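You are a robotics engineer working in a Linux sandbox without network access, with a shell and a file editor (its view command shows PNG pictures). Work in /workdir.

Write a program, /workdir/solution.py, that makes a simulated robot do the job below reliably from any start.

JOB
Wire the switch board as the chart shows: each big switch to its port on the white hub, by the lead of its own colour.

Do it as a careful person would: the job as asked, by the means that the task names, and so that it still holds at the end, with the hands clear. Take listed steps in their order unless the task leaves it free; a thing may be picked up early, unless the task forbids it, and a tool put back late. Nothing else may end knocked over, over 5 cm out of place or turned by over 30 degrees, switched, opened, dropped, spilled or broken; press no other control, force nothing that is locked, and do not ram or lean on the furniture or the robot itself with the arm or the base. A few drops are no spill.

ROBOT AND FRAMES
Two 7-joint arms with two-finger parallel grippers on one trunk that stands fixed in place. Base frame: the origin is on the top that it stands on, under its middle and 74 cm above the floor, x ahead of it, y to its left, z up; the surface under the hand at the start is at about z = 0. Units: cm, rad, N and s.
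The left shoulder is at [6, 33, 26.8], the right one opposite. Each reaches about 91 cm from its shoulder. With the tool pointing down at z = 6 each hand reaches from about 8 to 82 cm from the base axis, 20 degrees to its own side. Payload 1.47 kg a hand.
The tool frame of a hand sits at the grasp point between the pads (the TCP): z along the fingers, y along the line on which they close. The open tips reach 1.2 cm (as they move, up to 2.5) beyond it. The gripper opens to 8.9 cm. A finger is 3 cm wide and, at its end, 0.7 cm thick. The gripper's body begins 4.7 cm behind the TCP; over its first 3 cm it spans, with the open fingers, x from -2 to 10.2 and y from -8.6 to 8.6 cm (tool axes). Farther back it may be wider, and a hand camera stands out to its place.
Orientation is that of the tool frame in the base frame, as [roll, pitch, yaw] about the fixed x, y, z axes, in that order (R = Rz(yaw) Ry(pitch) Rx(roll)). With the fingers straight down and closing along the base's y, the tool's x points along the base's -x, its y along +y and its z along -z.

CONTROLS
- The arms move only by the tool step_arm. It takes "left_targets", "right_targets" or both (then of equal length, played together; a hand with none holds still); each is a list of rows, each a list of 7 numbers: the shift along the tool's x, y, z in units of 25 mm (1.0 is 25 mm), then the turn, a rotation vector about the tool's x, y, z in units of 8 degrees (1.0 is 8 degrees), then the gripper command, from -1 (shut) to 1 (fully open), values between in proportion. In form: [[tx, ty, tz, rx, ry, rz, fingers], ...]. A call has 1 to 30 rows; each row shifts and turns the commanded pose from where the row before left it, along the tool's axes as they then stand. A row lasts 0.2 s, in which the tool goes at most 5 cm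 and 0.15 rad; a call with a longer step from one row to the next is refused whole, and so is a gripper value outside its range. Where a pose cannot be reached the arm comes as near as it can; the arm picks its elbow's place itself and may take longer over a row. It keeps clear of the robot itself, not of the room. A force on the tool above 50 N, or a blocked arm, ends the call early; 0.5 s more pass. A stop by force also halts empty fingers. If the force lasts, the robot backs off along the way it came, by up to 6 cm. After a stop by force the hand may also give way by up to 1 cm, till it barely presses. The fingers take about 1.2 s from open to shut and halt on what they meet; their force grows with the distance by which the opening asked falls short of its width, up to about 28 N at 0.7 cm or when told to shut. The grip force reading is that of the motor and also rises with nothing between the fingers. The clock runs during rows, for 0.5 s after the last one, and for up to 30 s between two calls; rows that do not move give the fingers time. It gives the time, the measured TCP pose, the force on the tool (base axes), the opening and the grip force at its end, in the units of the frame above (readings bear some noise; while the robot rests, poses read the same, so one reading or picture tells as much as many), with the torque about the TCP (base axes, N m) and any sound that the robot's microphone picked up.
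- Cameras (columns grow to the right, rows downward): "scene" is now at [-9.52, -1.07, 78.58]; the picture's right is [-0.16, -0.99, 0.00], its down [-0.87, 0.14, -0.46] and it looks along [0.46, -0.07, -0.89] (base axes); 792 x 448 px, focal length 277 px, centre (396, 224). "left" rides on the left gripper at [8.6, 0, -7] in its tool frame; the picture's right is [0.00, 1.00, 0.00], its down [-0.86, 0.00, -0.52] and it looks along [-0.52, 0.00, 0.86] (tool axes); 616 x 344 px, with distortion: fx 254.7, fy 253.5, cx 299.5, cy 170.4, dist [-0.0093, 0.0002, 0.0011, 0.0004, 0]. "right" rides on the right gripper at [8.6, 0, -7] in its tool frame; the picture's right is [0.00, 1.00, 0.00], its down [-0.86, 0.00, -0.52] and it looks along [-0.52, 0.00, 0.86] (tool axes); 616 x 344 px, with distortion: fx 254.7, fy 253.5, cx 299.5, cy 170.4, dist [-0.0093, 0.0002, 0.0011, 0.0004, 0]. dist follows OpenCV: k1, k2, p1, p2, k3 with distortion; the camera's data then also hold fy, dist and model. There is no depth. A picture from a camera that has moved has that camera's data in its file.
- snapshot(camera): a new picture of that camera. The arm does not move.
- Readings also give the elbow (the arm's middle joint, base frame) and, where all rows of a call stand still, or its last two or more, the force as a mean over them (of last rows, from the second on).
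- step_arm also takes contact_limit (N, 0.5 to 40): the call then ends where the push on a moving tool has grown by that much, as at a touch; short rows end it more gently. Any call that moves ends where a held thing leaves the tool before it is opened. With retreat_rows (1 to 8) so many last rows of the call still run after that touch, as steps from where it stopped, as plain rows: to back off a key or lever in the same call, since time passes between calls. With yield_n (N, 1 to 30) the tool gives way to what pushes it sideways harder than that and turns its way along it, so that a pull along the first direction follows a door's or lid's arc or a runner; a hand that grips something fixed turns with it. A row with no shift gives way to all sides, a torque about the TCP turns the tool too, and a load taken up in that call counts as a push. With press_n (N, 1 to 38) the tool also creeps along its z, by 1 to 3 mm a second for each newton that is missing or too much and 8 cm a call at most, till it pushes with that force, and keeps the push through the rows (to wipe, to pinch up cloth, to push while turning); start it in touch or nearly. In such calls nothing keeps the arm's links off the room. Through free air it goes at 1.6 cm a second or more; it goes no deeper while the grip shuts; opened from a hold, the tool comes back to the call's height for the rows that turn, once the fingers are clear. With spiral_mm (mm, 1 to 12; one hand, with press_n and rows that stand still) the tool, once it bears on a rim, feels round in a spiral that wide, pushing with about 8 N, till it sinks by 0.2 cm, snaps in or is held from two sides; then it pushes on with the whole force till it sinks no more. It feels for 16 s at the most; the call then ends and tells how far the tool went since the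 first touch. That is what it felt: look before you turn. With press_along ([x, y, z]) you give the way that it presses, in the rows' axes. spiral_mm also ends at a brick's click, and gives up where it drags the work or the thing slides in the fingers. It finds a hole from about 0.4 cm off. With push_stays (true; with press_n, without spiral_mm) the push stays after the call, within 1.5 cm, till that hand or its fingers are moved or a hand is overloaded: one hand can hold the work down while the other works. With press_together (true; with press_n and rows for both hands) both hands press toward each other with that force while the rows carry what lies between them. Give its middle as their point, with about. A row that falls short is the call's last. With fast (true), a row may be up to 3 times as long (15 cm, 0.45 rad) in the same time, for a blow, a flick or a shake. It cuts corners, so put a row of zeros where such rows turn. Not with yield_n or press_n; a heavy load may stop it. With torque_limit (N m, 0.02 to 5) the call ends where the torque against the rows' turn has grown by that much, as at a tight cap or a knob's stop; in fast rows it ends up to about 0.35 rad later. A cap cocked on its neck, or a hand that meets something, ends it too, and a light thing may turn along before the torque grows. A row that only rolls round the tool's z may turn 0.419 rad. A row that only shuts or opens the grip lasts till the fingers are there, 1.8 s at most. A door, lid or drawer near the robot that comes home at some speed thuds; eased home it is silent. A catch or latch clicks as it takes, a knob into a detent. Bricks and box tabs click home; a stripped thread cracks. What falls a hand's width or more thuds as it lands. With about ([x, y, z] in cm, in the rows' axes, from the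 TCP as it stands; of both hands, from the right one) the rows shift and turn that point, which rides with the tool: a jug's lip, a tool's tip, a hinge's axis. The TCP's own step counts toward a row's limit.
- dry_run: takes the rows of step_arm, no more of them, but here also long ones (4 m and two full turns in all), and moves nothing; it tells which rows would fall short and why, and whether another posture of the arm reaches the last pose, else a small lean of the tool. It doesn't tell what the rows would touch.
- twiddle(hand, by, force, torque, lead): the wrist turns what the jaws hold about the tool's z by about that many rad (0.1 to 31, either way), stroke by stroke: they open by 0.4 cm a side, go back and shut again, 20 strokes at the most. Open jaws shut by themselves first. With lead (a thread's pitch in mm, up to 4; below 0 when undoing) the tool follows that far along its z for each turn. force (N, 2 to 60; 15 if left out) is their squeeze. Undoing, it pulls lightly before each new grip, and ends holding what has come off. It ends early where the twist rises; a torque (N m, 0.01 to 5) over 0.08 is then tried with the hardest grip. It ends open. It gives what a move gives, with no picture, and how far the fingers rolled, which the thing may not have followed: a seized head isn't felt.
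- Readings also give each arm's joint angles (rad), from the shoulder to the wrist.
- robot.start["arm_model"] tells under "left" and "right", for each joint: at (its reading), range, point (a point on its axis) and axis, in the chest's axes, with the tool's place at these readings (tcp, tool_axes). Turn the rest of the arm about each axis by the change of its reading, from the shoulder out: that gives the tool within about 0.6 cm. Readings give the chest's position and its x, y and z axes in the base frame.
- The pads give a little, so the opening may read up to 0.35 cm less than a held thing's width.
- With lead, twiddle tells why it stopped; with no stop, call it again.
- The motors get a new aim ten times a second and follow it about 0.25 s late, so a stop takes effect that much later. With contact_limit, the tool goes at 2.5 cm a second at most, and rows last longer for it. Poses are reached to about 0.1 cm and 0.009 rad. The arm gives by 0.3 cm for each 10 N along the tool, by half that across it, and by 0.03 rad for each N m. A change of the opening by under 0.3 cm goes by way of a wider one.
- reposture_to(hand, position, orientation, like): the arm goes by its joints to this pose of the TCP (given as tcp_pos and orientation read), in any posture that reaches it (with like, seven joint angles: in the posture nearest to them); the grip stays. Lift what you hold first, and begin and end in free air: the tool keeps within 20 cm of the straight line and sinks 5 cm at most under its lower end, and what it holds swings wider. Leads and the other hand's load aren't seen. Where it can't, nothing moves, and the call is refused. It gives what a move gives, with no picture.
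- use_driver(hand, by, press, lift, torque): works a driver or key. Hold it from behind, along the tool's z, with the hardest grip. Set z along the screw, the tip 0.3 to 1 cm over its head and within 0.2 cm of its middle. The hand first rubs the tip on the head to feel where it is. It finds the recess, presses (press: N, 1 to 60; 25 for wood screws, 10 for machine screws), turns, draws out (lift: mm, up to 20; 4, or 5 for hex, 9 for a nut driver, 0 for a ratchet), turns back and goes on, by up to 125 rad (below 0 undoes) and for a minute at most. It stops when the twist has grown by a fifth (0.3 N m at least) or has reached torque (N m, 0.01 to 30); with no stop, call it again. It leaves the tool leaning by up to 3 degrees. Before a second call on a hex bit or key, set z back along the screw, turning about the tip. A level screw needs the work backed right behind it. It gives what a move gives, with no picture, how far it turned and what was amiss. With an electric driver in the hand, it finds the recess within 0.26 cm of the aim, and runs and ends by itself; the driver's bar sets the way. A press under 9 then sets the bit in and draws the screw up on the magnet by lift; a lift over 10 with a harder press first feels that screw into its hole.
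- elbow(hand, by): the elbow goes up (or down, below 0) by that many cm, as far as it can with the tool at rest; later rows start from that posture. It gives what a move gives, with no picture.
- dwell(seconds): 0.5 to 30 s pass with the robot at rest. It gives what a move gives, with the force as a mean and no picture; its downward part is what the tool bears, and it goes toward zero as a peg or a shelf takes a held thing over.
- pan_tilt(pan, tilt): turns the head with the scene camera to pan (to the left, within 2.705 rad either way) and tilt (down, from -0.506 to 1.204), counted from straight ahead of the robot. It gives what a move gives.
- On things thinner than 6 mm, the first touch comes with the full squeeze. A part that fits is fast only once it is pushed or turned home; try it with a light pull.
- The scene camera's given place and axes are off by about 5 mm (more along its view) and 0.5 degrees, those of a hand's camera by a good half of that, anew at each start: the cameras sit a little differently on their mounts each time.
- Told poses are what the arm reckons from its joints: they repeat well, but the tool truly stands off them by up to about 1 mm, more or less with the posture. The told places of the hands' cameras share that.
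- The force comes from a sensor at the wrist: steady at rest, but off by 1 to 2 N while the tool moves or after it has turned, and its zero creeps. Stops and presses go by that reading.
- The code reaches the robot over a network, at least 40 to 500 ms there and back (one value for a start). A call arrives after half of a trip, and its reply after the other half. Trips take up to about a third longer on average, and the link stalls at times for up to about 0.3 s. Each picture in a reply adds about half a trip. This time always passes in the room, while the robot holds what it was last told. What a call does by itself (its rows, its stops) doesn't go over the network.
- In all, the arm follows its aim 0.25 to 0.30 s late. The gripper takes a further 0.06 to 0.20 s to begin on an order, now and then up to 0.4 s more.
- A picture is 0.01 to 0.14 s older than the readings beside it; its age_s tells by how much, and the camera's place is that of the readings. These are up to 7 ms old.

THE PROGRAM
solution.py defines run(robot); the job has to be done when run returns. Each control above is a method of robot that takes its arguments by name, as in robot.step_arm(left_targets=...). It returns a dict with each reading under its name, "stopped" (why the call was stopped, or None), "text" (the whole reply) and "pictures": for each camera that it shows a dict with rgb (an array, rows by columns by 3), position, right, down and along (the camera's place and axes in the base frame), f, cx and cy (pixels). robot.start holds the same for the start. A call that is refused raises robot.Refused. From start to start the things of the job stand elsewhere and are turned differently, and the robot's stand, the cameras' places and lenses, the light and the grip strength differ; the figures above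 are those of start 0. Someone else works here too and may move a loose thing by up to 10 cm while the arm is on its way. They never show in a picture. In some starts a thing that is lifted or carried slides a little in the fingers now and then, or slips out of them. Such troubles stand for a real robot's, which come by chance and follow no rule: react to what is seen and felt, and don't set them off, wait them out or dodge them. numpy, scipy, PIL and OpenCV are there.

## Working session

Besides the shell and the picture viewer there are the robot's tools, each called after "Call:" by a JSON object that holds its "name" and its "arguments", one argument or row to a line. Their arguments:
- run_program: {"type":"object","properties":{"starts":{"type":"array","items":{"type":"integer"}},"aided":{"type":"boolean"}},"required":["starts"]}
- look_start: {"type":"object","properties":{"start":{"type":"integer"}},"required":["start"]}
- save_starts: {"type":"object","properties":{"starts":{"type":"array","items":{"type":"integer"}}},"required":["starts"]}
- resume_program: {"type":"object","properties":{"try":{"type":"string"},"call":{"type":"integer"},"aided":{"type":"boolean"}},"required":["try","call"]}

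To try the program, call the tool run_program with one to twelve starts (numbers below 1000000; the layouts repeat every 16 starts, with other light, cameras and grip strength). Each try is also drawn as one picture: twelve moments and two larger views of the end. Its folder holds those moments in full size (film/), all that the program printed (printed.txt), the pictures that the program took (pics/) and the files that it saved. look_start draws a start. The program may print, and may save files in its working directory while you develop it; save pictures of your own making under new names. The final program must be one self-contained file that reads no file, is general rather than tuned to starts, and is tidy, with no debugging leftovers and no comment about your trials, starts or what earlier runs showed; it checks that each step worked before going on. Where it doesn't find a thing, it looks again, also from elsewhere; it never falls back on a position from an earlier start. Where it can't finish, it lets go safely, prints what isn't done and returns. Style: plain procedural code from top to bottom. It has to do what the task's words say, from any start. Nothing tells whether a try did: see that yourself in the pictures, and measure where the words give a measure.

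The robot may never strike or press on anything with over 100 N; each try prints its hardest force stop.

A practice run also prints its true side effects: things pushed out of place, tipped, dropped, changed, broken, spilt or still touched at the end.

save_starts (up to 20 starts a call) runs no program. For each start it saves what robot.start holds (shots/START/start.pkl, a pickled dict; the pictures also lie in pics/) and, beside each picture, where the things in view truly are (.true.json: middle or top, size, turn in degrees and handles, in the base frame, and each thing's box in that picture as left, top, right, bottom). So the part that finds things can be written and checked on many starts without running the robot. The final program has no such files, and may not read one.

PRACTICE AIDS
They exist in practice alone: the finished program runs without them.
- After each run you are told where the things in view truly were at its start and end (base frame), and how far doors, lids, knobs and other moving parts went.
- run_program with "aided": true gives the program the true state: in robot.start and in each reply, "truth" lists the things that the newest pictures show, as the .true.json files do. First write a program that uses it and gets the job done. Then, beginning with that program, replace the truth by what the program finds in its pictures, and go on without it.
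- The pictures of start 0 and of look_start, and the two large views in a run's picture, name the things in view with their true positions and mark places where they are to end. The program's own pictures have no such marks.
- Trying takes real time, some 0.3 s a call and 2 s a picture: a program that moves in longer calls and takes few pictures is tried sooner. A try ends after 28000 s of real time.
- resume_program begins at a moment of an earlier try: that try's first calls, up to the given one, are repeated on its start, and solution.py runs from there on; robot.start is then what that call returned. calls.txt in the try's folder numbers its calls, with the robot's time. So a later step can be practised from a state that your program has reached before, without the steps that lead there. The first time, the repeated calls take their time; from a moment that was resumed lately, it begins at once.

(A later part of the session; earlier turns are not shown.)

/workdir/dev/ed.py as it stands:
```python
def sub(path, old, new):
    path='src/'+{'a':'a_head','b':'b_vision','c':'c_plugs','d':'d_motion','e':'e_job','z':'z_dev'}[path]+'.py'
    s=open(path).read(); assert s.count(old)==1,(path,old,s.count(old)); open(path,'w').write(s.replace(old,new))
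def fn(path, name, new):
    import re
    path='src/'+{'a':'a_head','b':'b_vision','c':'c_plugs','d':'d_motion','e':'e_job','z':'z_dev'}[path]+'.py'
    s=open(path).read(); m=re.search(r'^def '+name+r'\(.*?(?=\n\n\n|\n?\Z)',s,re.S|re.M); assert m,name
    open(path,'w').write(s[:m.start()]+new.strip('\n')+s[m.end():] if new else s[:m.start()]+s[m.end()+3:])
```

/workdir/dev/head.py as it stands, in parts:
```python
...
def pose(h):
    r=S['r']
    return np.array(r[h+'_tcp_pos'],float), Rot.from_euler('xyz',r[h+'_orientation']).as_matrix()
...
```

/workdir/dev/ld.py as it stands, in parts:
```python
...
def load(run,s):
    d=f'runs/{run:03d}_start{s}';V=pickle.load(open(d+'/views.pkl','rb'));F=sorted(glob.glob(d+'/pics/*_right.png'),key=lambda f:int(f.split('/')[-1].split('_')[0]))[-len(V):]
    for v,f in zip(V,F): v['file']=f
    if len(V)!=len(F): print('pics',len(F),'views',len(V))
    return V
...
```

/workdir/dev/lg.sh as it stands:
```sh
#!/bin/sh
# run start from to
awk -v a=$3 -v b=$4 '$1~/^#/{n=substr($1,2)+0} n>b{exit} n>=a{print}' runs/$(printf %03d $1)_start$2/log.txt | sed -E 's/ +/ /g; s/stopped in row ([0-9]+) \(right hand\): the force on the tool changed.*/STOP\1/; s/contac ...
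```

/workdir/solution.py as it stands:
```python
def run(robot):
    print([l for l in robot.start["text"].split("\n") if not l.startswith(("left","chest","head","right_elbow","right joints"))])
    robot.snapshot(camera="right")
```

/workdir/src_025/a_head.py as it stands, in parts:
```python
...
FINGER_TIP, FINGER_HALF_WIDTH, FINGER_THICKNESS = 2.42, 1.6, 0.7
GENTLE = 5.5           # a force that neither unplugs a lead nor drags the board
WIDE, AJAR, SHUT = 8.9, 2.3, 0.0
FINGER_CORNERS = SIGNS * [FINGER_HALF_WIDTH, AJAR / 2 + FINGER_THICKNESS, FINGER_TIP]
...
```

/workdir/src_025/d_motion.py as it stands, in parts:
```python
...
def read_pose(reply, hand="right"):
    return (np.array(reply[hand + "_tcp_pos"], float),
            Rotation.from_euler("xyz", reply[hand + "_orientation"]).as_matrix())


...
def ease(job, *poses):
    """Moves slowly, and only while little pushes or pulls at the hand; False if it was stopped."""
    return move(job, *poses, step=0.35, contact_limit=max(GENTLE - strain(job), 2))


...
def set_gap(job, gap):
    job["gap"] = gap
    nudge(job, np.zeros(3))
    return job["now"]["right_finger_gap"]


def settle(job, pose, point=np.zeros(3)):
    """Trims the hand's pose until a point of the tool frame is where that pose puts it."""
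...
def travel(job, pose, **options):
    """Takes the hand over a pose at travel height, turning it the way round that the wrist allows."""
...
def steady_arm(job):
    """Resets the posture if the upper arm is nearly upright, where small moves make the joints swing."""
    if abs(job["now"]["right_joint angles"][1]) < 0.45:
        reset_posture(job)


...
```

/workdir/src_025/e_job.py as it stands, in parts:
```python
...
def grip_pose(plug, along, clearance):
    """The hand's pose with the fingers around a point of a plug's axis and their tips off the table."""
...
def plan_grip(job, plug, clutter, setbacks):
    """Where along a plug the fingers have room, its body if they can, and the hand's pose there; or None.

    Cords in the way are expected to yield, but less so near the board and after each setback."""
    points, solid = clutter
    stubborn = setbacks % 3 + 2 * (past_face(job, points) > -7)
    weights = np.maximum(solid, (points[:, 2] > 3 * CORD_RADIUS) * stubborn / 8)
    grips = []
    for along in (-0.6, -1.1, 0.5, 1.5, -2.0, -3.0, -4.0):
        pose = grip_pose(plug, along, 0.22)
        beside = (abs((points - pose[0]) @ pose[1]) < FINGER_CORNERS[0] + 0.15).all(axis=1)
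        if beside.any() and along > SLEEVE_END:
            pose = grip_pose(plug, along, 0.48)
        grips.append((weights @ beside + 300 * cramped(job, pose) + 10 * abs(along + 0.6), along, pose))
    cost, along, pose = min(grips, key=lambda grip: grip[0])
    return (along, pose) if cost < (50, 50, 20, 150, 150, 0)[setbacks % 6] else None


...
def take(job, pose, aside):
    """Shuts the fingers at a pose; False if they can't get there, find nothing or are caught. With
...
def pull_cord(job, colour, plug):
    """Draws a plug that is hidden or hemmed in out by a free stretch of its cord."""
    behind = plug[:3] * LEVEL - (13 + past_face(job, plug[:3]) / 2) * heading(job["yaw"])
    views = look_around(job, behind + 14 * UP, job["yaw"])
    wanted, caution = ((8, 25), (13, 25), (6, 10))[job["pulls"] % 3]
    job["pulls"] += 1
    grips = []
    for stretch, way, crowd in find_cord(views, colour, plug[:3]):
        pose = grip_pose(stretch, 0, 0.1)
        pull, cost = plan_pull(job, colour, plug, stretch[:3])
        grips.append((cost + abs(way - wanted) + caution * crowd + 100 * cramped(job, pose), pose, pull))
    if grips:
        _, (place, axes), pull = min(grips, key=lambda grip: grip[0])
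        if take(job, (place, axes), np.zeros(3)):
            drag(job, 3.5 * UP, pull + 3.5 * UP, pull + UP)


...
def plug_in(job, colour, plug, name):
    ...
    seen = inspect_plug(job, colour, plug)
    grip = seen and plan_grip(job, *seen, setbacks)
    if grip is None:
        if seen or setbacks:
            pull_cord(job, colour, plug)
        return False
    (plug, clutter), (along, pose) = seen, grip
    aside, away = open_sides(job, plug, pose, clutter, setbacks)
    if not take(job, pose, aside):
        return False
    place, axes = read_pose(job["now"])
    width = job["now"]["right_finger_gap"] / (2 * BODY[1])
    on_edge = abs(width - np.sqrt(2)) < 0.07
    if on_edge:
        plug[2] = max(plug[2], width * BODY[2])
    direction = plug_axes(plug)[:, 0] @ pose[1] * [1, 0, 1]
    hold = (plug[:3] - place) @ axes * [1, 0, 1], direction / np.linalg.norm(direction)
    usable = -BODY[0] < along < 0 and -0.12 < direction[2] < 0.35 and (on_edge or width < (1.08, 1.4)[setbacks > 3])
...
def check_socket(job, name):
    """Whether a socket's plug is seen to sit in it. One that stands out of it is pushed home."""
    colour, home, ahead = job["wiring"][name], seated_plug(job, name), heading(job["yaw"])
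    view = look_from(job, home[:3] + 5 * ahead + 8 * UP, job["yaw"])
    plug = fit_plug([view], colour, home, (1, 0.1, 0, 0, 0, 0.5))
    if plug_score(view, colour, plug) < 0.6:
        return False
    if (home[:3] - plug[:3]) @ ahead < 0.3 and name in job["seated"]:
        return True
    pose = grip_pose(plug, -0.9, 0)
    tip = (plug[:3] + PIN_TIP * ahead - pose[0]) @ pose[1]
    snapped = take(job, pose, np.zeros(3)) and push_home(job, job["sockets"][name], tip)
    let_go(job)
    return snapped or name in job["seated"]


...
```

```bash
cd /workdir; python3 - <<'E'
exec(open('dev/ed.py').read())
fn('e','take','''def take(job, pose, brush=()):
    """Shuts the fingers at a pose; False if they can't get there or find nothing. On the way they
    may brush through some places, which pushes cords off a plug.

    They close softly at first, and no further if they feel a cord between a pad and the plug."""
    job["gap"] = 0.3 if brush else AJAR
    travel(job, (brush[0], pose[1]) if brush else pose)
    steady_arm(job)
    if brush:
        if not all(ease(job, (place, pose[1])) for place in brush):
            return False
        set_gap(job, AJAR)
    if ease(job, pose):
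        settle(job, pose, FINGER_TIP * UP)
    place, axes = read_pose(job["now"])
    if np.linalg.norm(place - pose[0]) > 0.35 or np.linalg.norm(axes - pose[1]) > 0.1:
        return False
    excess = set_gap(job, SNUG) - 2 * BODY[1]
    return not 0.1 < excess < 0.35 and set_gap(job, SHUT) > 0.1
''')
sub('a','WIDE, AJAR, SHUT = 8.9, 2.3, 0.0','WIDE, AJAR, SNUG, SHUT = 8.9, 2.3, 1.15, 0.0')
sub('e','if take(job, (place, axes), np.zeros(3)):','if take(job, pose):')
sub('e','_, (place, axes), pull = min(grips','_, pose, pull = min(grips')
sub('e','take(job, pose, np.zeros(3)) and','take(job, pose) and')
sub('e','''    if not take(job, pose, aside):
''','''    over = grip_pose(plug, along, OFF_TABLE)[0] + 2 * BODY[2] * UP
    if not take(job, pose, (over + aside, over) if aside.any() else ()):
''')
sub('e','grip_pose(plug, along, 0.22)','grip_pose(plug, along, OFF_TABLE)')
sub('e','grip_pose(plug, along, 0.48)','grip_pose(plug, along, OFF_CORD)')
sub('a','GENTLE = 5.5 ','OFF_TABLE, OFF_CORD = 0.22, 0.48    # heights at which the finger tips clear the table, or a cord on it\nGENTLE = 5.5 ')
E
sed -n '/^def take/,/^def drag/p' src/e_job.py | tail -8; ./mk.sh
```

```text
    place, axes = read_pose(job["now"])
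    if np.linalg.norm(place - pose[0]) > 0.35 or np.linalg.norm(axes - pose[1]) > 0.1:
        return False
    excess = set_gap(job, SNUG) - 2 * BODY[1]
    return not 0.1 < excess < 0.35 and set_gap(job, SHUT) > 0.1


def drag(job, *shifts):
1293 solution.py
```

Call:
{"name": "run_program", "arguments": {
  "starts": [110,108,22,101],
  "aided": true
}}

```text
start 110: the program ran to its end; ended at 634 s after 367 calls; force stops 0; side effects: none; picture: runs/031_start110/film.png
truly, at the start (base frame, cm): yellow lead middle [24.8, 23.5, 0.3]; yellow plug middle [36.2, 28.0, 0.6], turned 99.0 degrees; yellow plug middle [37.1, 22.6, 0.6], turned 99.0 degrees; red lead middle [19.6, 7.9, 0.3]; red plug middle [30.5, 13.5, 0.6], turned 104.0 degrees; red plug middle [31.9, 8.2, 0.6], turned 104.0 degrees; orange lead middle [22.2, -3.3, 0.3]; orange plug middle [33.0, 2.6, 0.6], turned 106.0 degrees; orange plug middle [34.5, -2.7, 0.6], turned 106.0 degrees; green lead middle [25.1, -13.2, 0.3]; green plug middle [35.4, -8.0, 0.6], turned 95.0 degrees; green plug middle [37.9, -13.1, 0.6], turned 103.0 degrees; blue lead middle [16.0, -15.7, 0.3]; blue plug middle [27.8, -11.8, 0.6], turned 99.0 degrees; blue plug middle [28.1, -17.1, 0.6], turned 97.0 degrees; wiring chart middle [59.1, 1.1, 14.0], turned -90.0 degrees
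truly, at the end (base frame, cm): yellow lead middle [30.6, 6.9, 1.6]; yellow plug middle [40.9, 18.5, 3.3], turned 90.0 degrees; yellow plug middle [40.9, -5.0, 3.3], turned 90.0 degrees; red lead middle [32.3, 12.2, 1.6]; red plug middle [40.9, 25.5, 3.3], turned 90.0 degrees; red plug middle [40.9, 1.0, 3.3], turned 90.0 degrees; orange lead middle [30.5, -11.2, 1.6]; orange plug middle [40.9, -2.0, 3.3], turned 90.0 degrees; orange plug middle [40.9, -23.5, 3.3], turned 89.0 degrees; green lead middle [30.0, 1.4, 1.4]; green plug middle [40.9, 11.5, 3.3], turned 90.0 degrees; green plug middle [40.8, -8.0, 3.3], turned 90.0 degrees; blue lead middle [30.3, -7.5, 1.8]; blue plug middle [40.9, 4.0, 3.3], turned 91.0 degrees; blue plug middle [40.9, -16.0, 3.3], turned 90.0 degrees; switch board middle [46.0, 1.0, 3.1], turned -90.0 degrees
OOGGBBRRYyY t 633.8 cpu 41

start 108: the program ran to its end; ended at 681 s after 382 calls; force stops 0; side effects: none; picture: runs/031_start108/film.png
truly, at the start (base frame, cm): yellow lead middle [25.7, 23.6, 0.3]; yellow plug middle [37.9, 23.6, 0.6], turned 77.0 degrees; yellow plug middle [36.7, 18.3, 0.6], turned 77.0 degrees; red lead middle [23.4, 9.8, 0.3]; red plug middle [35.1, 13.4, 0.6], turned 94.0 degrees; red plug middle [35.5, 8.0, 0.6], turned 94.0 degrees; orange lead middle [25.8, 2.4, 0.3]; orange plug middle [38.0, 3.5, 0.6], turned 82.0 degrees; orange plug middle [37.3, -2.0, 0.6], turned 82.0 degrees; green lead middle [24.7, -6.9, 0.3]; green plug middle [36.9, -8.6, 0.6], turned 69.0 degrees; green plug middle [35.0, -13.7, 0.6], turned 69.0 degrees; blue lead middle [28.5, -24.5, 0.3]; blue plug middle [39.5, -18.9, 0.6], turned 104.0 degrees; blue plug middle [40.8, -24.3, 0.6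], turned 104.0 degrees; ball top middle [39.6, -36.5, 2.7], turned 90.0 degrees
truly, at the end (base frame, cm): yellow lead middle [35.3, 6.5, 1.9]; yellow plug middle [45.5, 17.2, 3.3], turned 89.0 degrees; yellow plug middle [44.9, -6.3, 3.3], turned 88.0 degrees; red lead middle [35.5, 10.9, 1.5]; red plug middle [45.6, 24.2, 3.3], turned 89.0 degrees; red plug middle [45.0, -0.3, 3.3], turned 89.0 degrees; orange lead middle [36.8, -9.6, 2.0]; orange plug middle [44.9, -3.3, 3.3], turned 88.0 degrees; orange plug middle [44.4, -24.8, 3.3], turned 88.0 degrees; green lead middle [35.5, -0.3, 1.8]; green plug middle [45.3, 10.2, 3.3], turned 89.0 degrees; green plug middle [44.8, -9.3, 3.3], turned 89.0 degrees; blue lead middle [34.4, -8.4, 1.8]; blue plug middle [45.1, 2.7, 3.3], turned 89.0 degrees; blue plug middle [44.6, -17.3, 3.3], turned 89.0 degrees; switch board middle [50.1, -0.4, 3.1], turned -91.0 degrees
OOGGRRBbBYY t 681.0 cpu 42

start 22: the program ran to its end; ended at 1138 s after 626 calls; force stops 0; side effects: none; picture: runs/031_start22/film.png
truly, at the start (base frame, cm): yellow lead middle [26.1, 26.6, 0.3]; yellow plug middle [35.3, 33.7, 0.6], turned 117.0 degrees; yellow plug middle [36.6, 32.8, 0.6], turned 129.0 degrees; red lead middle [20.4, 15.2, 0.5]; red plug middle [30.5, 21.0, 0.6], turned -64.0 degrees; red plug middle [32.3, 15.2, 0.6], turned -88.0 degrees; orange lead middle [27.0, 10.5, 0.3]; orange plug middle [39.3, 13.0, 0.6], turned 84.0 degrees; orange plug middle [38.3, 7.1, 0.6], turned 95.0 degrees; green lead middle [25.5, 2.0, 0.3]; green plug middle [37.5, 0.1, 0.6], turned 63.0 degrees; green plug middle [35.8, -5.0, 0.6], turned 67.0 degrees; blue lead middle [23.9, -16.1, 0.3]; blue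 plug middle [34.8, -10.3, 0.6], turned 105.0 degrees; blue plug middle [36.2, -15.6, 0.6], turned 105.0 degrees; switch board middle [49.9, 12.4, 3.1], turned -91.0 degrees
truly, at the end (base frame, cm): yellow lead middle [35.0, 20.0, 2.0]; yellow plug middle [45.0, 30.0, 3.3], turned 89.0 degrees; yellow plug middle [44.7, 6.5, 3.3], turned 89.0 degrees; red lead middle [35.9, 22.5, 2.0]; red plug middle [45.0, 36.9, 3.3], turned -91.0 degrees; red plug middle [44.8, 12.4, 3.3], turned 90.0 degrees; orange lead middle [36.5, 2.0, 1.6]; orange plug middle [44.7, 9.4, 3.3], turned 90.0 degrees; orange plug middle [44.5, -12.0, 3.3], turned 89.0 degrees; green lead middle [34.1, 12.7, 1.4]; green plug middle [44.9, 22.9, 3.3], turned 89.0 degrees; green plug middle [44.7, 3.5, 3.3], turned 89.0 degrees; blue lead middle [33.9, 5.7, 1.5]; blue plug middle [44.8, 15.4, 3.3], turned 90.0 degrees; blue plug middle [44.6, -4.5, 3.3], turned 89.0 degrees; switch board middle [49.9, 12.4, 3.1], turned -91.0 degrees
OOrrG~gGrRrr~rRBByyYY t 1138.3 cpu 89

start 101: the program ran to its end; ended at 1288 s after 605 calls; force stops 0; side effects: none; picture: runs/031_start101/film.png
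truly, at the start (base frame, cm): yellow lead middle [17.2, 20.8, 0.3]; yellow plug middle [28.0, 26.6, 0.6], turned 105.0 degrees; yellow plug middle [29.4, 21.2, 0.6], turned 105.0 degrees; red lead middle [19.8, 5.0, 0.3]; red plug middle [29.6, 12.5, 0.6], turned 113.0 degrees; red plug middle [31.8, 7.5, 0.6], turned 113.0 degrees; orange lead middle [22.3, -0.3, 0.3]; orange plug middle [34.4, 2.1, 0.6], turned 97.0 degrees; orange plug middle [34.1, -3.1, 0.6], turned 88.0 degrees; green lead middle [20.1, -9.8, 0.3]; green plug middle [31.8, -6.2, 0.6], turned 94.0 degrees; green plug middle [32.3, -11.7, 0.6], turned 94.0 degrees; blue lead middle [14.5, -16.5, 0.3]; blue plug middle [26.8, -16.6, 0.6], turned 75.0 degrees; blue plug middle [25.4, -21.9, 0.6], turned 76.0 degrees; switch board middle [45.1, -0.4, 3.1], turned -91.0 degrees
truly, at the end (base frame, cm): yellow lead middle [29.8, 5.4, 1.7]; yellow plug middle [40.3, 17.2, 3.3], turned 89.0 degrees; yellow plug middle [39.9, -6.3, 3.3], turned 89.0 degrees; red lead middle [31.7, 9.1, 1.7]; red plug middle [40.4, 24.1, 3.3], turned 90.0 degrees; red plug middle [40.0, -0.4, 3.3], turned 90.0 degrees; orange lead middle [29.7, -12.2, 1.5]; orange plug middle [40.0, -3.3, 3.3], turned 89.0 degrees; orange plug middle [39.6, -24.8, 3.3], turned 89.0 degrees; green lead middle [29.8, 1.9, 1.4]; green plug middle [40.2, 10.2, 3.3], turned 89.0 degrees; green plug middle [39.9, -9.3, 3.3], turned 89.0 degrees; blue lead middle [29.4, -8.1, 1.7]; blue plug middle [40.1, 2.6, 3.3], turned 90.0 degrees; blue plug middle [39.8, -17.3, 3.3], turned 89.0 degrees; switch board middle [45.1, -0.4, 3.1], turned -91.0 degrees
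OOGGRRbbBbbbbb~bYYbbbbb~bB t 1287.8 cpu 65
```

```bash
cd /workdir; cat > dev/gaps.py <<'E'
import sys,glob,re
for f in sorted(glob.glob(f'runs/{int(sys.argv[1]):03d}_start*/log.txt')):
    out=[]
    for m in re.finditer(r'> take(.*?)< take (\w+)',open(f).read(),re.S):
        g=[float(x) for x in re.findall(r'gap ([-\d.]+)',m.group(1))]
        if m.group(2)=='True': out.append('%.2f/%.2f'%tuple(g[-2:]))
        elif 0.6<g[-1]<2: out.append('P%.2f'%g[-1])
    print(f[9:-8],*out)
E
python3 dev/gaps.py 31; python3 dev/why.py 31 110 108 22 101
```

```text
start101 1.19/1.19 1.19/1.19 1.19/1.19 1.19/1.19 1.19/1.19 1.19/1.19 1.19/1.19 1.19/1.19 1.12/0.31 1.19/1.19 1.19/1.19 1.12/0.27 1.19/1.19
start108 1.20/1.20 1.20/1.20 1.20/1.20 1.20/1.20 1.20/1.20 1.20/1.20 1.20/1.20 1.20/1.20 1.20/1.20 1.20/1.20 1.20/1.20
start110 1.20/1.20 1.20/1.20 1.20/1.20 1.20/1.20 1.20/1.20 1.20/1.20 1.20/1.20 1.20/1.20 1.20/1.20 1.09/0.29 1.20/1.20
start22 1.22/1.22 1.22/1.22 1.22/1.22 1.15/0.32 1.22/1.22 1.22/1.22 1.22/1.22 1.12/0.26 1.22/1.22 1.22/1.22 1.22/1.22 1.15/0.80 1.22/1.22 1.22/1.22
110 #74 green > green T | insp [35.12 -7.94 0.6 0.1 0. 0. ] al-0.60 d([0. 0.], [-2.79 -2.28]) REGRIP
110 #293 yellow > yellow F | insp [36.68 26.95 0.6 1.18 0. 0. ] al-4.00 d([-2.96 0.69], [-2.76 -5.35])
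108 #195 blue > 0 T | insp [ 39.25 -19.1 0.6 0.25 0. 0. ] al-0.60 d([1.7 1.46], [-4.97 -0.73]) spiral REGRIP
108 #241 blue > blue F | insp [ 41.07 -24.29 0.6 -0.56 0. 0. ] al-2.00 d([-3.87 -0.52], [-5.88 1.92])
22 #88 red > 1 F | insp [37.77 10.74 0.6 0.77 0. 0. ] al-0.60 d([-0.68 1.43], [-3.53 0.07]) #98 take STOP   take!
22 #111 red > 1 F | insp [38.42 9.95 0.6 0.59 0. 0. ] al-0.60 d([-1.53 1.38], [-3.47 0.68]) #121 take STOP   take!
22 #132 green > green T | insp [37.13 0.17 0.6 -0.38 0. 0. ] al-0.60 d([0. 0.], [-3.44 0.83]) spiral REGRIP
22 #165 green > 4 F | insp [43.07 -8.84 0.6 -1.12 0. 0. ] alNone PULL
22 #229 red > red F | insp [29.77 19.4 0.6 1.3 0. 0. ] al-0.60 d([-1.45 0.4], [ 2.92 -4.44]) spiral push_home!
22 #274 red > red T | insp [33.07 16.78 0.6 0.64 0. 0. ] al-0.60 d([ 0.6 -0.8], [ 2.1 -2.8]) REGRIP
22 #314 red > 1 F | insp [39.39 10.5 0.6 0.33 0. 0. ] al-0.60 d([-0.96 1.26], [-3.49 0.92]) #324 take STOP   take!
22 #337 red > 1 F | insp [40.1 9.51 0.6 0.16 0. 0. ] al-1.10 d([-1.3 1.82], [-3.28 1.5]) #347 take STOP   take!
22 #360 red > 1 F | insp [41.56 8.51 0.89 0.16 -0.11 0.08] alNone PULL
22 #466 blue > blue T | insp [ 36.2 -14.48 0.6 -1.17 0. 0. ] al-0.60 d([0. 0.], [-0.47 6.31]) #473 take STOP   spiral
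22 #500 yellow > 3 F | insp [35.9 33.22 0.7 0.07 0.23 0.33] al-0.60 d([-2.1 1.36], [-5.49 -0.38]) #510 take STOP   #512 take STOP  the held thing left the take!
22 #519 yellow > 3 F | insp [36.37 32.74 0.6 0.69 0. 0. ] al-3.00 d([ 1.37 -4.05], [ 1.37 -4.05])
101 #16 orange > orange T | insp [33.94 -3. 0.6 -0.04 0. 0. ] al-0.60 d([0. 0.], [-3.5 0.12]) #23 take STOP  
101 #166 red > red T | insp [28.13 8.05 0.6 1.14 0. 0. ] al-0.60 d([-2.02 0.39], [-3.38 1.02]) spiral REGRIP
101 #204 blue > 0 F | insp [ 26.58 -16.51 0.6 -0.23 0. 0. ] al-0.60 d([-0.14 1.58], [-3.06 2.27]) #220 insert STOP   #221  STOP   #222  STOP  
101 #229 blue > blue F | insp [ 25.24 -21.86 0.6 -0.25 0. 0. ] al-0.60 d([0. 0.], [-3.14 1.85]) #236 take STOP  the arm was blocked (fo take!
101 #277 blue > blue F | insp [ 25.5 -21.95 0.6 -0.74 0. 0. ] al-0.60 d([0. 0.], [-2.93 1.98]) #284 take STOP  the arm was blocked (fo take!
101 #291 blue > blue F | insp [ 25.49 -21.94 0.6 -0.74 0. 0. ] al-0.60 d([0. 0.], [-2.93 1.98]) take!
101 #307 blue > blue F | insp [ 25.51 -21.95 0.6 -0.74 0. 0. ] al-0.60 d([0. 0.], [0.9 3.23]) take!
101 #323 blue > blue F | insp [ 25.51 -21.94 0.6 -0.74 0. 0. ] al-0.60 d([0. 0.], [0.9 3.23]) take!
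101 #341 blue > blue F | insp [ 25.51 -21.95 0.6 -0.74 0. 0. ] al-0.60 d([0. 0.], [0.53 3.57]) take!
101 #359 blue > blue F | insp [ 25.49 -21.95 0.6 -0.73 0. 0. ] alNone PULL
101 #419 yellow > yellow T | insp [28.19 25. 0.6 1.37 0. 0. ] al-0.60 d([0. 0.], [-2.54 -5.1]) REGRIP
101 #451 blue > blue F | insp [ 19.36 -19.98 0.6 -1.43 0. 0. ] al-0.60 d([0. 0.], [-3.54 -0.01]) take!
101 #467 blue > blue F | insp [ 19.33 -19.98 0.6 -1.43 0. 0. ] al-0.60 d([0. 0.], [-3.54 -0.01]) take!
101 #481 blue > blue F | insp [ 19.34 -19.99 0.6 -1.42 0. 0. ] al-0.60 d([0. 0.], [3.54 0.02]) take!
101 #495 blue > blue F | insp [ 19.34 -19.96 0.6 -1.43 0. 0. ] al-0.60 d([0. 0.], [3.54 0.01]) take!
101 #509 blue > blue F | insp [ 19.35 -19.97 0.6 -1.42 0. 0. ] al-0.60 d([0. 0.], [2.11 2.84]) take!
101 #523 blue > blue F | insp [ 19.35 -19.99 0.6 -1.42 0. 0. ] alNone #537 take STOP   PULL
```

```bash
cd /workdir; dev/lg.sh 31 101 218 238 260 | grep "#"; dev/lg.sh 31 101 283 285 300 | grep "#";  dev/lg.sh 31 101 297 300 260 | grep "#"; dev/lg.sh 31 101 451 460 260 | grep "#"; grep -h "blocked" runs/0{20,22,31}*/log.txt | cut -c1-60; grep -n "def \|^[A-Z]" dev/*.py | grep -i "fk\|ik" | head
```

```text
 #218 t 465.60 [ 25.97 -16.37 3.22] R[-0.24 -0. -0. ] F [ 0.2 0.2 -0.2] gap 1.19 j [-1.3 0.8 1.7 -1.2 -1.4] {}
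 #219 t 467.60 [ 25.95 -14.85 3.18] R[-0.24 -0. -0. ] F [ 2.7 -1.9 0.5] gap 1.19 j [-1.2 0.8 1.7 -1.2 -1.4] {cl:5.15}
 #220 t 471.00 [ 25.88 -14.9 8.64] R[-0.24 -0. -0. ] F [ 1.6 -0.8 -0.8] gap 1.19 j [-1.4 0.9 2. -1. -1.4] {cl:2.16} STOP2
 #221 t 473.00 [ 25.12 -14.58 9.5 ] R[-0.23 -0. -0. ] F [ 0.4 -0.1 -0.3] gap 1.19 j [-1.4 0.9 2. -1. -1.4] {cl:3.54} STOP2
 #222 t 476.90 [ 24.02 -14.37 5.6 ] R[-0.24 -0. -0. ] F [ 3.6 -1.6 0. ] gap 1.19 j [-1.3 0.8 1.9 -1.1 -1.3] {cl:4.99} STOP15
 #223 t 479.20 [ 24.07 -14.4 5.56] R[-0.24 -0.01 -0. ] F [0. 0. 0.] gap 2.31 j [-1.3 0.8 1.9 -1.1 -1.3] {}
 #224 t 486.00 [ 33.87 -14.4 13.99] R[-0.24 0. -0. ] F [ 0. 0. -0.2] gap 2.31 j [-1.3 0.9 2. -0.9 -1.6] {cl:3.50}
 #225 t 488.30 [26.11 -3.11 25.08] R[-0.02 -0. -0. ] F [ 0.5 0.1 -0.4] gap 2.31 j [-1. 0.8 2.2 -0.6 -1.6] {}
 #226 t 489.50 [26.13 -3.12 25.05] R[-0.02 -0. -0. ] F [ 0.1 0. -0.4] gap 2.31 j [-1. 0.7 2.2 -0.6 -1.6] {hand:right, position:(26.11, -3.11, 25.08), orientation:(-3.14, 0.01, 3.13), like:(-1.15, 0.60, 2.10, 2.20, -0.50, 1.30, -1.59)}
 #227 t 490.80 [26.22 -3.12 25.05] R[-0.02 -0. -0. ] F [ 0. 0. -0.4] gap 2.31 j [-1. 0.7 2.2 -0.6 -1.6] {}
 #229 t 495.40 [ 27.94 -30.82 10.38] R[-0.26 0.35 0.01] F [-0.1 0. 0.1] gap 2.31 j [-1.8 1.2 1.9 -0.8 -2. ] {}
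 #231 t 498.20 [ 32.18 -15.32 10.52] R[-0.27 0.35 -0.01] F [0.1 0.2 0.1] gap 2.31 j [-1.2 1. 1.7 -0.8 -1.7] {}
 #233 t 501.30 [ 25.27 -21.88 9.42] R[-0.27 -0. 0. ] F [ 0. 0.1 -0.2] gap 2.31 j [-1.5 1.6 1.9 -1.2 -1.4] {}
 #235 t 504.50 [ 24.66 -21.72 9.52] R[-0.25 0.01 0. ] F [ 0.2 0.3 -0.2] gap 2.31 j [-1.4 1.8 1.9 -1.3 -1.4] {}
 #236 t 508.10 [ 25.07 -22.26 8.9 ] R[-0.26 -0.01 -0.02] F [-0.2 -0.1 0. ] gap 2.31 j [-1.4 1.9 1.9 -1.3 -1.4] {cl:5.09} the right forearm leant on something, up to 63 N hardest press of base, trunk or arm so far: 63 N stopped in row 4 (right hand): the arm wa
 #237 t 509.30 [ 25.06 -22.24 8.9 ] R[-0.26 -0.01 -0.01] F [-0.3 -0.1 0. ] gap 2.31 j [-1.4 1.9 1.9 -1.3 -1.4] {} hardest press of base, trunk or arm so far: 63 N
 #238 t 515.40 [ 35.05 -22.42 13.95] R[-0.26 -0.01 -0.01] F [-0.2 -0.2 0. ] gap 2.31 j [-1.3 1.6 2. -1.2 -1.5] {cl:3.50} hardest press of base, trunk or arm so far: 63 N
 #283 t 610.80 [ 25.11 -21.55 9.56] R[-0.73 0. 0. ] F [-0.2 0.1 0.9] gap 2.31 j [-1.5 1.6 2. -1.2 -1. ] {} hardest press of base, trunk or arm so far: 63 N
 #284 t 613.20 [ 25.17 -21.76 9.5 ] R[-0.73 0. 0. ] F [-0.1 -0.1 -0.1] gap 2.31 j [-1.4 1.9 1.9 -1.3 -0.9] {cl:4.57} the right forearm leant on something, up to 52 N hardest press of base, trunk or arm so far: 63 N stopped in row 2 (right hand): the arm was blocked (forearm on something outside); th
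 #285 t 614.40 [ 25.17 -21.75 9.5 ] R[-0.73 0. 0. ] F [-0.1 0.1 0. ] gap 2.31 j [-1.4 1.9 1.9 -1.3 -0.9] {} hardest press of base, trunk or arm so far: 63 N
 #297 t 639.00 [ 25.05 -21.55 9.44] R[-0.74 0. 0. ] F [0.2 0. 0.3] gap 2.31 j [-1.5 1.6 1.9 -1.2 -0.9] {} hardest press of base, trunk or arm so far: 63 N
 #298 t 641.80 [ 25.16 -21.8 8.16] R[-0.74 -0.01 -0. ] F [0.1 0. 0. ] gap 2.31 j [-1.4 2. 1.8 -1.4 -0.9] {cl:5.14} the right forearm leant on something, up to 36 N hardest press of base, trunk or arm so far: 63 N
 #299 t 642.90 [ 25.15 -21.79 8.16] R[-0.74 -0.01 -0. ] F [0. 0. 0.] gap 2.31 j [-1.4 2. 1.8 -1.4 -0.9] {} the right forearm leant on something, up to 38 N hardest press of base, trunk or arm so far: 63 N
 #300 t 649.40 [ 35.06 -21.65 13.9 ] R[-0.73 0. -0. ] F [ 0.1 0. -0.1] gap 2.31 j [-1.3 1.6 2. -1.2 -1. ] {cl:3.50} the right forearm leant on something, up to 43 N hardest press of base, trunk or arm so far: 63 N
 #451 t 981.60 [ 15.41 -20.3 14.36] R[-1.06 0.36 -0.01] F [ 0.3 0.1 -0.9] gap 2.28 j [-2.7 1.4 3.1 0.3 -1.7] {} hardest press of base, trunk or arm so far: 63 N
 #453 t 984.10 [ 27.96 -23.63 10.53] R[-1.42 0.35 -0.01] F [ 0.6 0.3 -0.5] gap 2.28 j [-2.5 0.8 2.5 -0.1 -1.5] {} hardest press of base, trunk or arm so far: 63 N
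 #455 t 986.50 [ 19.46 -19.98 9.41] R[-1.43 -0. 0.01] F [ 0.7 0. -0.9] gap 2.28 j [-2.2 1. 2.8 -0.3 -0.7] {} hardest press of base, trunk or arm so far: 63 N
 #457 t 989.10 [ 19.26 -19.39 9.5 ] R[-1.42 0. -0.01] F [ 0.5 0. -0.8] gap 2.28 j [-2.1 1. 2.8 -0.4 -0.7] {} hardest press of base, trunk or arm so far: 63 N
 #458 t 991.10 [ 19.18 -19.35 8.25] R[-1.42 0. -0.01] F [-0.1 0.1 0.1] gap 2.28 j [-2.1 0.9 2.8 -0.4 -0.7] {cl:4.56} hardest press of base, trunk or arm so far: 63 N
 #459 t 992.20 [ 19.19 -19.34 8.26] R[-1.42 0. -0.01] F [-0.2 0. 0.1] gap 2.28 j [-2.1 0.9 2.8 -0.4 -0.7] {} hardest press of base, trunk or arm so far: 63 N
 #460 t 998.70 [ 29.19 -19.52 14.07] R[-1.42 0. -0.01] F [ 0. -0.1 -0.2] gap 2.28 j [-1.9 0.8 2.4 -0.5 -0.8] {cl:3.50} hardest press of base, trunk or arm so far: 63 N
  #236 t 508.10 [ 25.07 -22.26   8.9 ] R[-0.26 -0.01 -0.02] 
  #284 t 613.20 [ 25.17 -21.76   9.5 ] R[-0.73  0.    0.  ] 
```

```bash
cd /workdir; grep -c "leant\|hardest press" runs/*/log.txt | grep -v ":0"; cat runs/0{14,20,22,31}*/log.txt | grep "#" | sed -E 's/^[^}]*\}//; s/[0-9.-]+/N/g' | cut -c1-150 | sort | uniq -c | sort -rn | head -30
python3 - <<'E'
import glob,re,numpy as np
from scipy.spatial.transform import Rotation as R
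np.set_printoptions(precision=2,suppress=True,linewidth=200)
A=[]
for f in sorted(glob.glob('runs/0[23][012]_start*/log.txt')):
    for l in open(f):
        b=re.findall(r'\[([^\]]*)\]',l)
        if l.strip().startswith('#') and len(b)>=4:
            p,e,F,j=[np.array(x.split(),float) for x in b[:4]]
            if len(j)<5: continue
            z=(R.from_euler('ZYX',e).as_matrix()@np.diag([-1.,1,-1]))[:,2]
            w=p-24.7*z-[6,-33,26.8]
            A.append([np.hypot(*w[:2]),w[2],j[1],int(f.split('start')[1].split('/')[0])])
A=np.array(A)
for lo in [16,20,22,24,26,28,30,32,35,40,50,60,70]:
    m=(A[:,0]>=lo)&(A[:,0]<lo+(4 if lo==16 else 2 if lo<32 else 3 if lo<35 else 5 if lo<40 else 10))
    if m.any(): print(lo,m.sum(),np.percentile(A[m,2],[0,50,90,100]),set(A[m&(A[:,2]>1.35),3]))
E
```

```text
runs/018_start11/log.txt:3
runs/031_start101/log.txt:263
   8054 
    247  hardest press of base, trunk or arm so far: N N
    217  stopped in row N (right hand): the force on the tool changed by as much as was asked; the commanded pose now 
    133  stopped in row N (right hand): the force on the tool changed by as much as was asked; the commanded pose now l
    122  heard: snap
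     74  heard: snap stopped in row N (right hand): the force on the tool changed by as much as was asked; the commanded pose now 
     18  the right tool went since the first touch: [N, N, N] stopped in row N (right hand): it sank and bears again, or is held from two sides; the commanded
     14  the right tool went since the first touch: [N, N, N] heard: snap stopped in row N (right hand): it sank and bears again, or is held from two sides; t
      7  hardest press of base, trunk or arm so far: N N stopped in row N (right hand): the force on the tool changed by as much as was asked; the commanded p
      4  the right tool went since the first touch: [N, N, N]
      4  stopped in row N (right hand): the held thing left the tool; the commanded pose is now the measured one
      3  the right forearm leant on something, up to N N hardest press of base, trunk or arm so far: N N
      3  heard: snap stopped in row N (right hand): the force on the tool changed by as much as was asked; the commanded pose now l
      2  the right forearm leant on something, up to N N hardest press of base, trunk or arm so far: N N stopped in row N (right hand): the arm was blocked (f
      2  heard: snap hardest press of base, trunk or arm so far: N N
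      1  the right tool went since the first touch: [N, N, N] heard: snap stopped in row N (right hand): the force on the tool passed its limit at N N (the re
      1  the right tool went since the first touch: [N, N, N] heard: snap hardest press of base, trunk or arm so far: N N stopped in row N (right hand): it sa
      1  stopped in row N (right hand): the force on the tool passed its limit at N N (the readings are from after the
      1  heard: snap hardest press of base, trunk or arm so far: N N stopped in row N (right hand): the force on the tool changed by as much as was asked; theTraceback (most recent call last):
  File "<stdin>", line 9, in <module>
ValueError: could not convert string to float: '0.8,'
```

```bash
cd /workdir; grep "leant" runs/018_start11/log.txt | cut -c1-260; cat > dev/j2.py <<'E'
import glob,re,sys,numpy as np
from scipy.spatial.transform import Rotation as R
np.set_printoptions(precision=2,suppress=True,linewidth=200)
A=[]
for f in sorted(sum([glob.glob(f'runs/{int(r):03d}_start*/log.txt') for r in sys.argv[1:]],[])):
    for l in open(f):
        b=re.findall(r'\[([^\]]*)\]',l)
        if l.strip().startswith('#') and len(b)>=4 and ',' not in b[3]:
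            p,e,F,j=[np.array(x.split(),float) for x in b[:4]]
            if len(j)<5: continue
            z=(R.from_euler('ZYX',e).as_matrix()@np.diag([-1.,1,-1]))[:,2]
            w=p-24.7*z-[6,-33,26.8]
            A.append([np.hypot(*w[:2]),w[2],j[1],int(f.split('start')[1].split('/')[0])])
A=np.array(A);B=[16,20,22,24,26,28,30,32,35,40,50,60,70,80]
for lo,hi in zip(B,B[1:]):
    m=(A[:,0]>=lo)&(A[:,0]<hi)
    if m.any(): print(lo,m.sum(),np.percentile(A[m,2],[0,50,90,100]),*set(A[m&(A[:,2]>1.35),3]))
E
python3 dev/j2.py 22 31; python3 - <<'E'
import pickle,numpy as np
s=pickle.load(open('shots/5/start.pkl','rb'))
m=s['arm_model']['right']
print(m if not isinstance(m,dict) else {k:v for k,v in m.items()})
E
```

```text
#2 t 991.10 [27.47 -0.87  9.5 ] R[ 0.18 -0.    0.  ] F [ 1.3  1.1 -1. ] gap 2.24 j7 -2.10 {} the left forearm leant on something, up to 104 N hardest press of base, trunk or arm so far: 59 N stopped in row 5 (left hand): the arm was blocked (forearm on somethi
16 25 [0.9  1.   1.18 1.4 ] 101.0
20 2 [1.8  1.85 1.89 1.9 ] 101.0
22 43 [-0.8  1.5  2.   2. ] 101.0
24 36 [0.4 1.1 1.5 1.6] 101.0 29.0
26 62 [0.3 0.8 1.1 1.2]
28 56 [-0.5  0.8  1.   1. ]
30 68 [0.2  0.8  1.23 1.6 ] 101.0
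32 115 [-0.6  0.7  0.9  1.1]
35 696 [-0.6   0.6   0.85  1.5 ] 101.0
40 891 [-0.3  0.7  0.9  1.4] 101.0
50 652 [0.4 0.8 1.  1.1]
60 614 [0.5 1.1 1.2 1.4] 22.0
70 12 [1.2  1.35 1.4  1.4 ] 22.0
{'at': [1.07722, -0.46042, -0.40143, 2.0382, -0.17453, 1.53205, -2.42164], 'range': [[-3.05433, 3.05433], [-2.02458, 2.05949], [-3.05433, 3.05433], [-0.05236, 3.15905], [-3.05433, 3.05433], [-1.65806, 3.10669], [-3.05433, 3.05433]], 'point': [[6.0, -33.0, 0.0], [6.0, -33.0, 0.0], [-0.17, -44.47, 26.25], [3.69, -41.62, 28.4], [30.51, -19.86, 34.71], [30.51, -19.86, 34.71], [36.22, -14.84, 25.01]], 'axis': [[0.0, 0.0, 1.0], [-0.8807, 0.4737, 0.0], [-0.2105, -0.3913, 0.8959], [-0.6449, 0.7443, 0.1736], [0.7508, 0.6595, -0.0384], [-0.6599, 0.7513, 0.0001], [0.0003, 0.0003, -1.0]], 'slides': [False, False, False, False, False, False, False], 'tcp': [36.23, -14.83, 10.03], 'tool_axes': [[-1.0, -0.0008, -0.0003], [-0.0008, 1.0, 0.0003], [0.0003, 0.0003, -1.0]]}
```

View /workdir/runs/024_start101/film/09_930s.png

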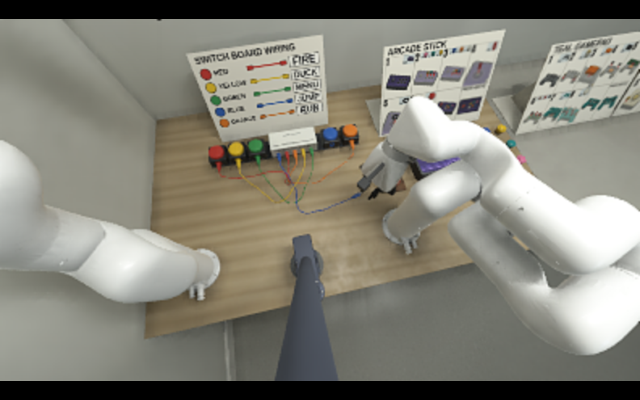

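```bash
cd /workdir; tail -12 runs/018_start11/solution.py | cut -c1-220; python3 - <<'E'
import pickle,numpy as np,glob
np.set_printoptions(precision=1,suppress=True,linewidth=200)
for i in range(16):
    s=pickle.load(open(f'shots/{i}/start.pkl','rb'))
    print(i,np.array(s['left_tcp_pos']),np.array(s['left_elbow']),np.array(s['left_joint angles']),'|',np.array(s['right_tcp_pos']),np.array(s['right_joint angles']))
E
ls runs/*/log.txt | sed -E 's/.*start([0-9]+).*/\1/' | sort -n | uniq | tr '\n' ' '
```

```text
def _run(robot):
    job = {**pickle.loads(b'\x80\x04\x95\xec\x04\x00\x00\x00\x00\x00\x00}\x94(\x8c\tlast_seen\x94}\x94\x8c\x05green\x94\x8c\x16numpy._core.multiarray\x94\x8c\x0c_reconstruct\x94\x93\x94\x8c\x05numpy\x94\x8c\x07ndarray\x9
    job["now"] = robot.dwell(seconds=0.5)
    def side(n):
        cv2.imwrite(f"side{n}.png", robot.snapshot(camera="left")["pictures"]["left"]["rgb"][..., ::-1]); look(job)
    p, A = read_pose(job["now"]); l, B = read_pose(job["now"], "left")
    rows = rows_through([(l, B), (p + [-4, 16, 14], tool_axes(-1.3, 0.6)), (p + [-2, 11, 3], tool_axes(-1.3, 1.2))], WIDE, 3.5)
    for i in range(0, len(rows), 30): robot.step_arm(left_targets=rows[i:i+30])
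    side(0)
    set_gap(job, 5); side(1)
    nudge(job, 2 * UP, contact_limit=3); side(2)
0 [41.2 21.  29.6] [ 1.2 35.7 56.1] [ 0.4 -0.4 -0.1  2.2 -0.   1.3 -2.8] | [ 42.  -19.4  28.6] [ 1.4 -0.5 -0.9  2.2 -0.4  1.3 -2.4]
1 [36.3 14.8 35.8] [ 0.3 37.1 55.7] [ 0.6 -0.4 -0.   2.1 -0.   1.5 -2.6] | [ 36.5 -14.3  33. ] [ 1.1 -0.5 -0.4  2.1 -0.2  1.4 -2.4]
2 [35.9 15.7 32.6] [-1.3 36.5 55.4] [ 0.5 -0.5  0.   2.2  0.   1.4 -2.6] | [ 44.  -14.4  27.6] [ 1.4 -0.3 -0.9  2.1 -0.2  1.3 -2.5]
3 [43.7 23.3 31.4] [ 3.1 36.7 56.2] [ 0.6 -0.3 -0.3  2.1 -0.1  1.3 -2.8] | [ 36.3 -14.8  36.6] [ 1.1 -0.5 -0.4  2.  -0.2  1.5 -2.4]
4 [39.5 34.  30.8] [-1.6 22.4 53.6] [-0.7 -0.6  0.5  2.3  0.3  1.4  2.8] | [38.  -9.5 34.7] [ 0.8 -0.3 -0.2  2.  -0.   1.4 -2.5]
5 [34.8 18.1 34. ] [-3.7 36.1 54.8] [ 0.4 -0.5  0.1  2.2  0.   1.5 -2.7] | [ 36.2 -14.8  36.8] [ 1.1 -0.5 -0.4  2.  -0.2  1.5 -2.4]
6 [45.  47.8 28.6] [ 5.3 32.1 56.6] [-0.5 -0.2  0.1  2.1  0.   1.3  2.8] | [45.7 -7.2 26.7] [ 0.5 -0.   0.1  1.9  0.   1.2 -2.6]
7 [39.  25.  32.3] [-1.3 38.9 55. ] [ 0.6 -0.5 -0.2  2.2 -0.1  1.4 -2.8] | [ 44.9 -11.1  27.9] [ 0.5 -0.1 -0.   2.  -0.   1.2 -2.6]
8 [34.8 17.9 34. ] [-3.6 36.1 54.8] [ 0.4 -0.5  0.1  2.2  0.   1.5 -2.7] | [ 36.2 -14.6  33.8] [ 1.1 -0.5 -0.4  2.1 -0.2  1.4 -2.4]
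9 [36.1 15.  32.7] [-0.9 36.2 55.6] [ 0.5 -0.4  0.1  2.2  0.   1.4 -2.6] | [ 36.5 -14.2  36.7] [ 1.  -0.4 -0.3  2.  -0.1  1.5 -2.4]
10 [34.4 18.7 34.9] [-3.8 37.  54.6] [ 0.4 -0.5  0.   2.2  0.   1.5 -2.7] | [ 44.2 -13.6  27.4] [ 1.1 -0.2 -0.6  2.1 -0.1  1.2 -2.6]
11 [40.8 22.  27.4] [ 0.7 36.3 55.9] [ 0.5 -0.4 -0.1  2.3 -0.1  1.2 -2.8] | [ 36.1 -15.2  33.1] [ 1.1 -0.5 -0.4  2.2 -0.2  1.4 -2.4]
12 [41.5 20.5 31.6] [ 1.6 35.7 56.1] [ 0.5 -0.3 -0.1  2.1 -0.   1.4 -2.8] | [ 34.9 -17.6  35.7] [ 1.1 -0.6 -0.4  2.1 -0.2  1.5 -2.4]
13 [42.4 18.6 27.1] [ 3.1 34.6 56.4] [ 0.4 -0.3 -0.1  2.2 -0.   1.2 -2.7] | [ 44.2 -13.5  28.9] [ 1.1 -0.2 -0.6  2.  -0.1  1.3 -2.6]
14 [40.4 22.5 29.8] [-0.  36.3 55.8] [ 0.4 -0.4 -0.1  2.2 -0.   1.3 -2.8] | [ 44.2 -13.8  27.1] [ 1.3 -0.2 -0.8  2.1 -0.2  1.2 -2.5]
15 [34.9 17.7 35.8] [-3.3 36.  54.9] [ 0.4 -0.5  0.1  2.1  0.   1.5 -2.7] | [ 36.4 -14.5  32.2] [ 1.1 -0.5 -0.4  2.2 -0.2  1.4 -2.4]
0 1 2 3 4 5 6 7 8 9 10 11 12 13 14 15 22 29 101 108 110 
```

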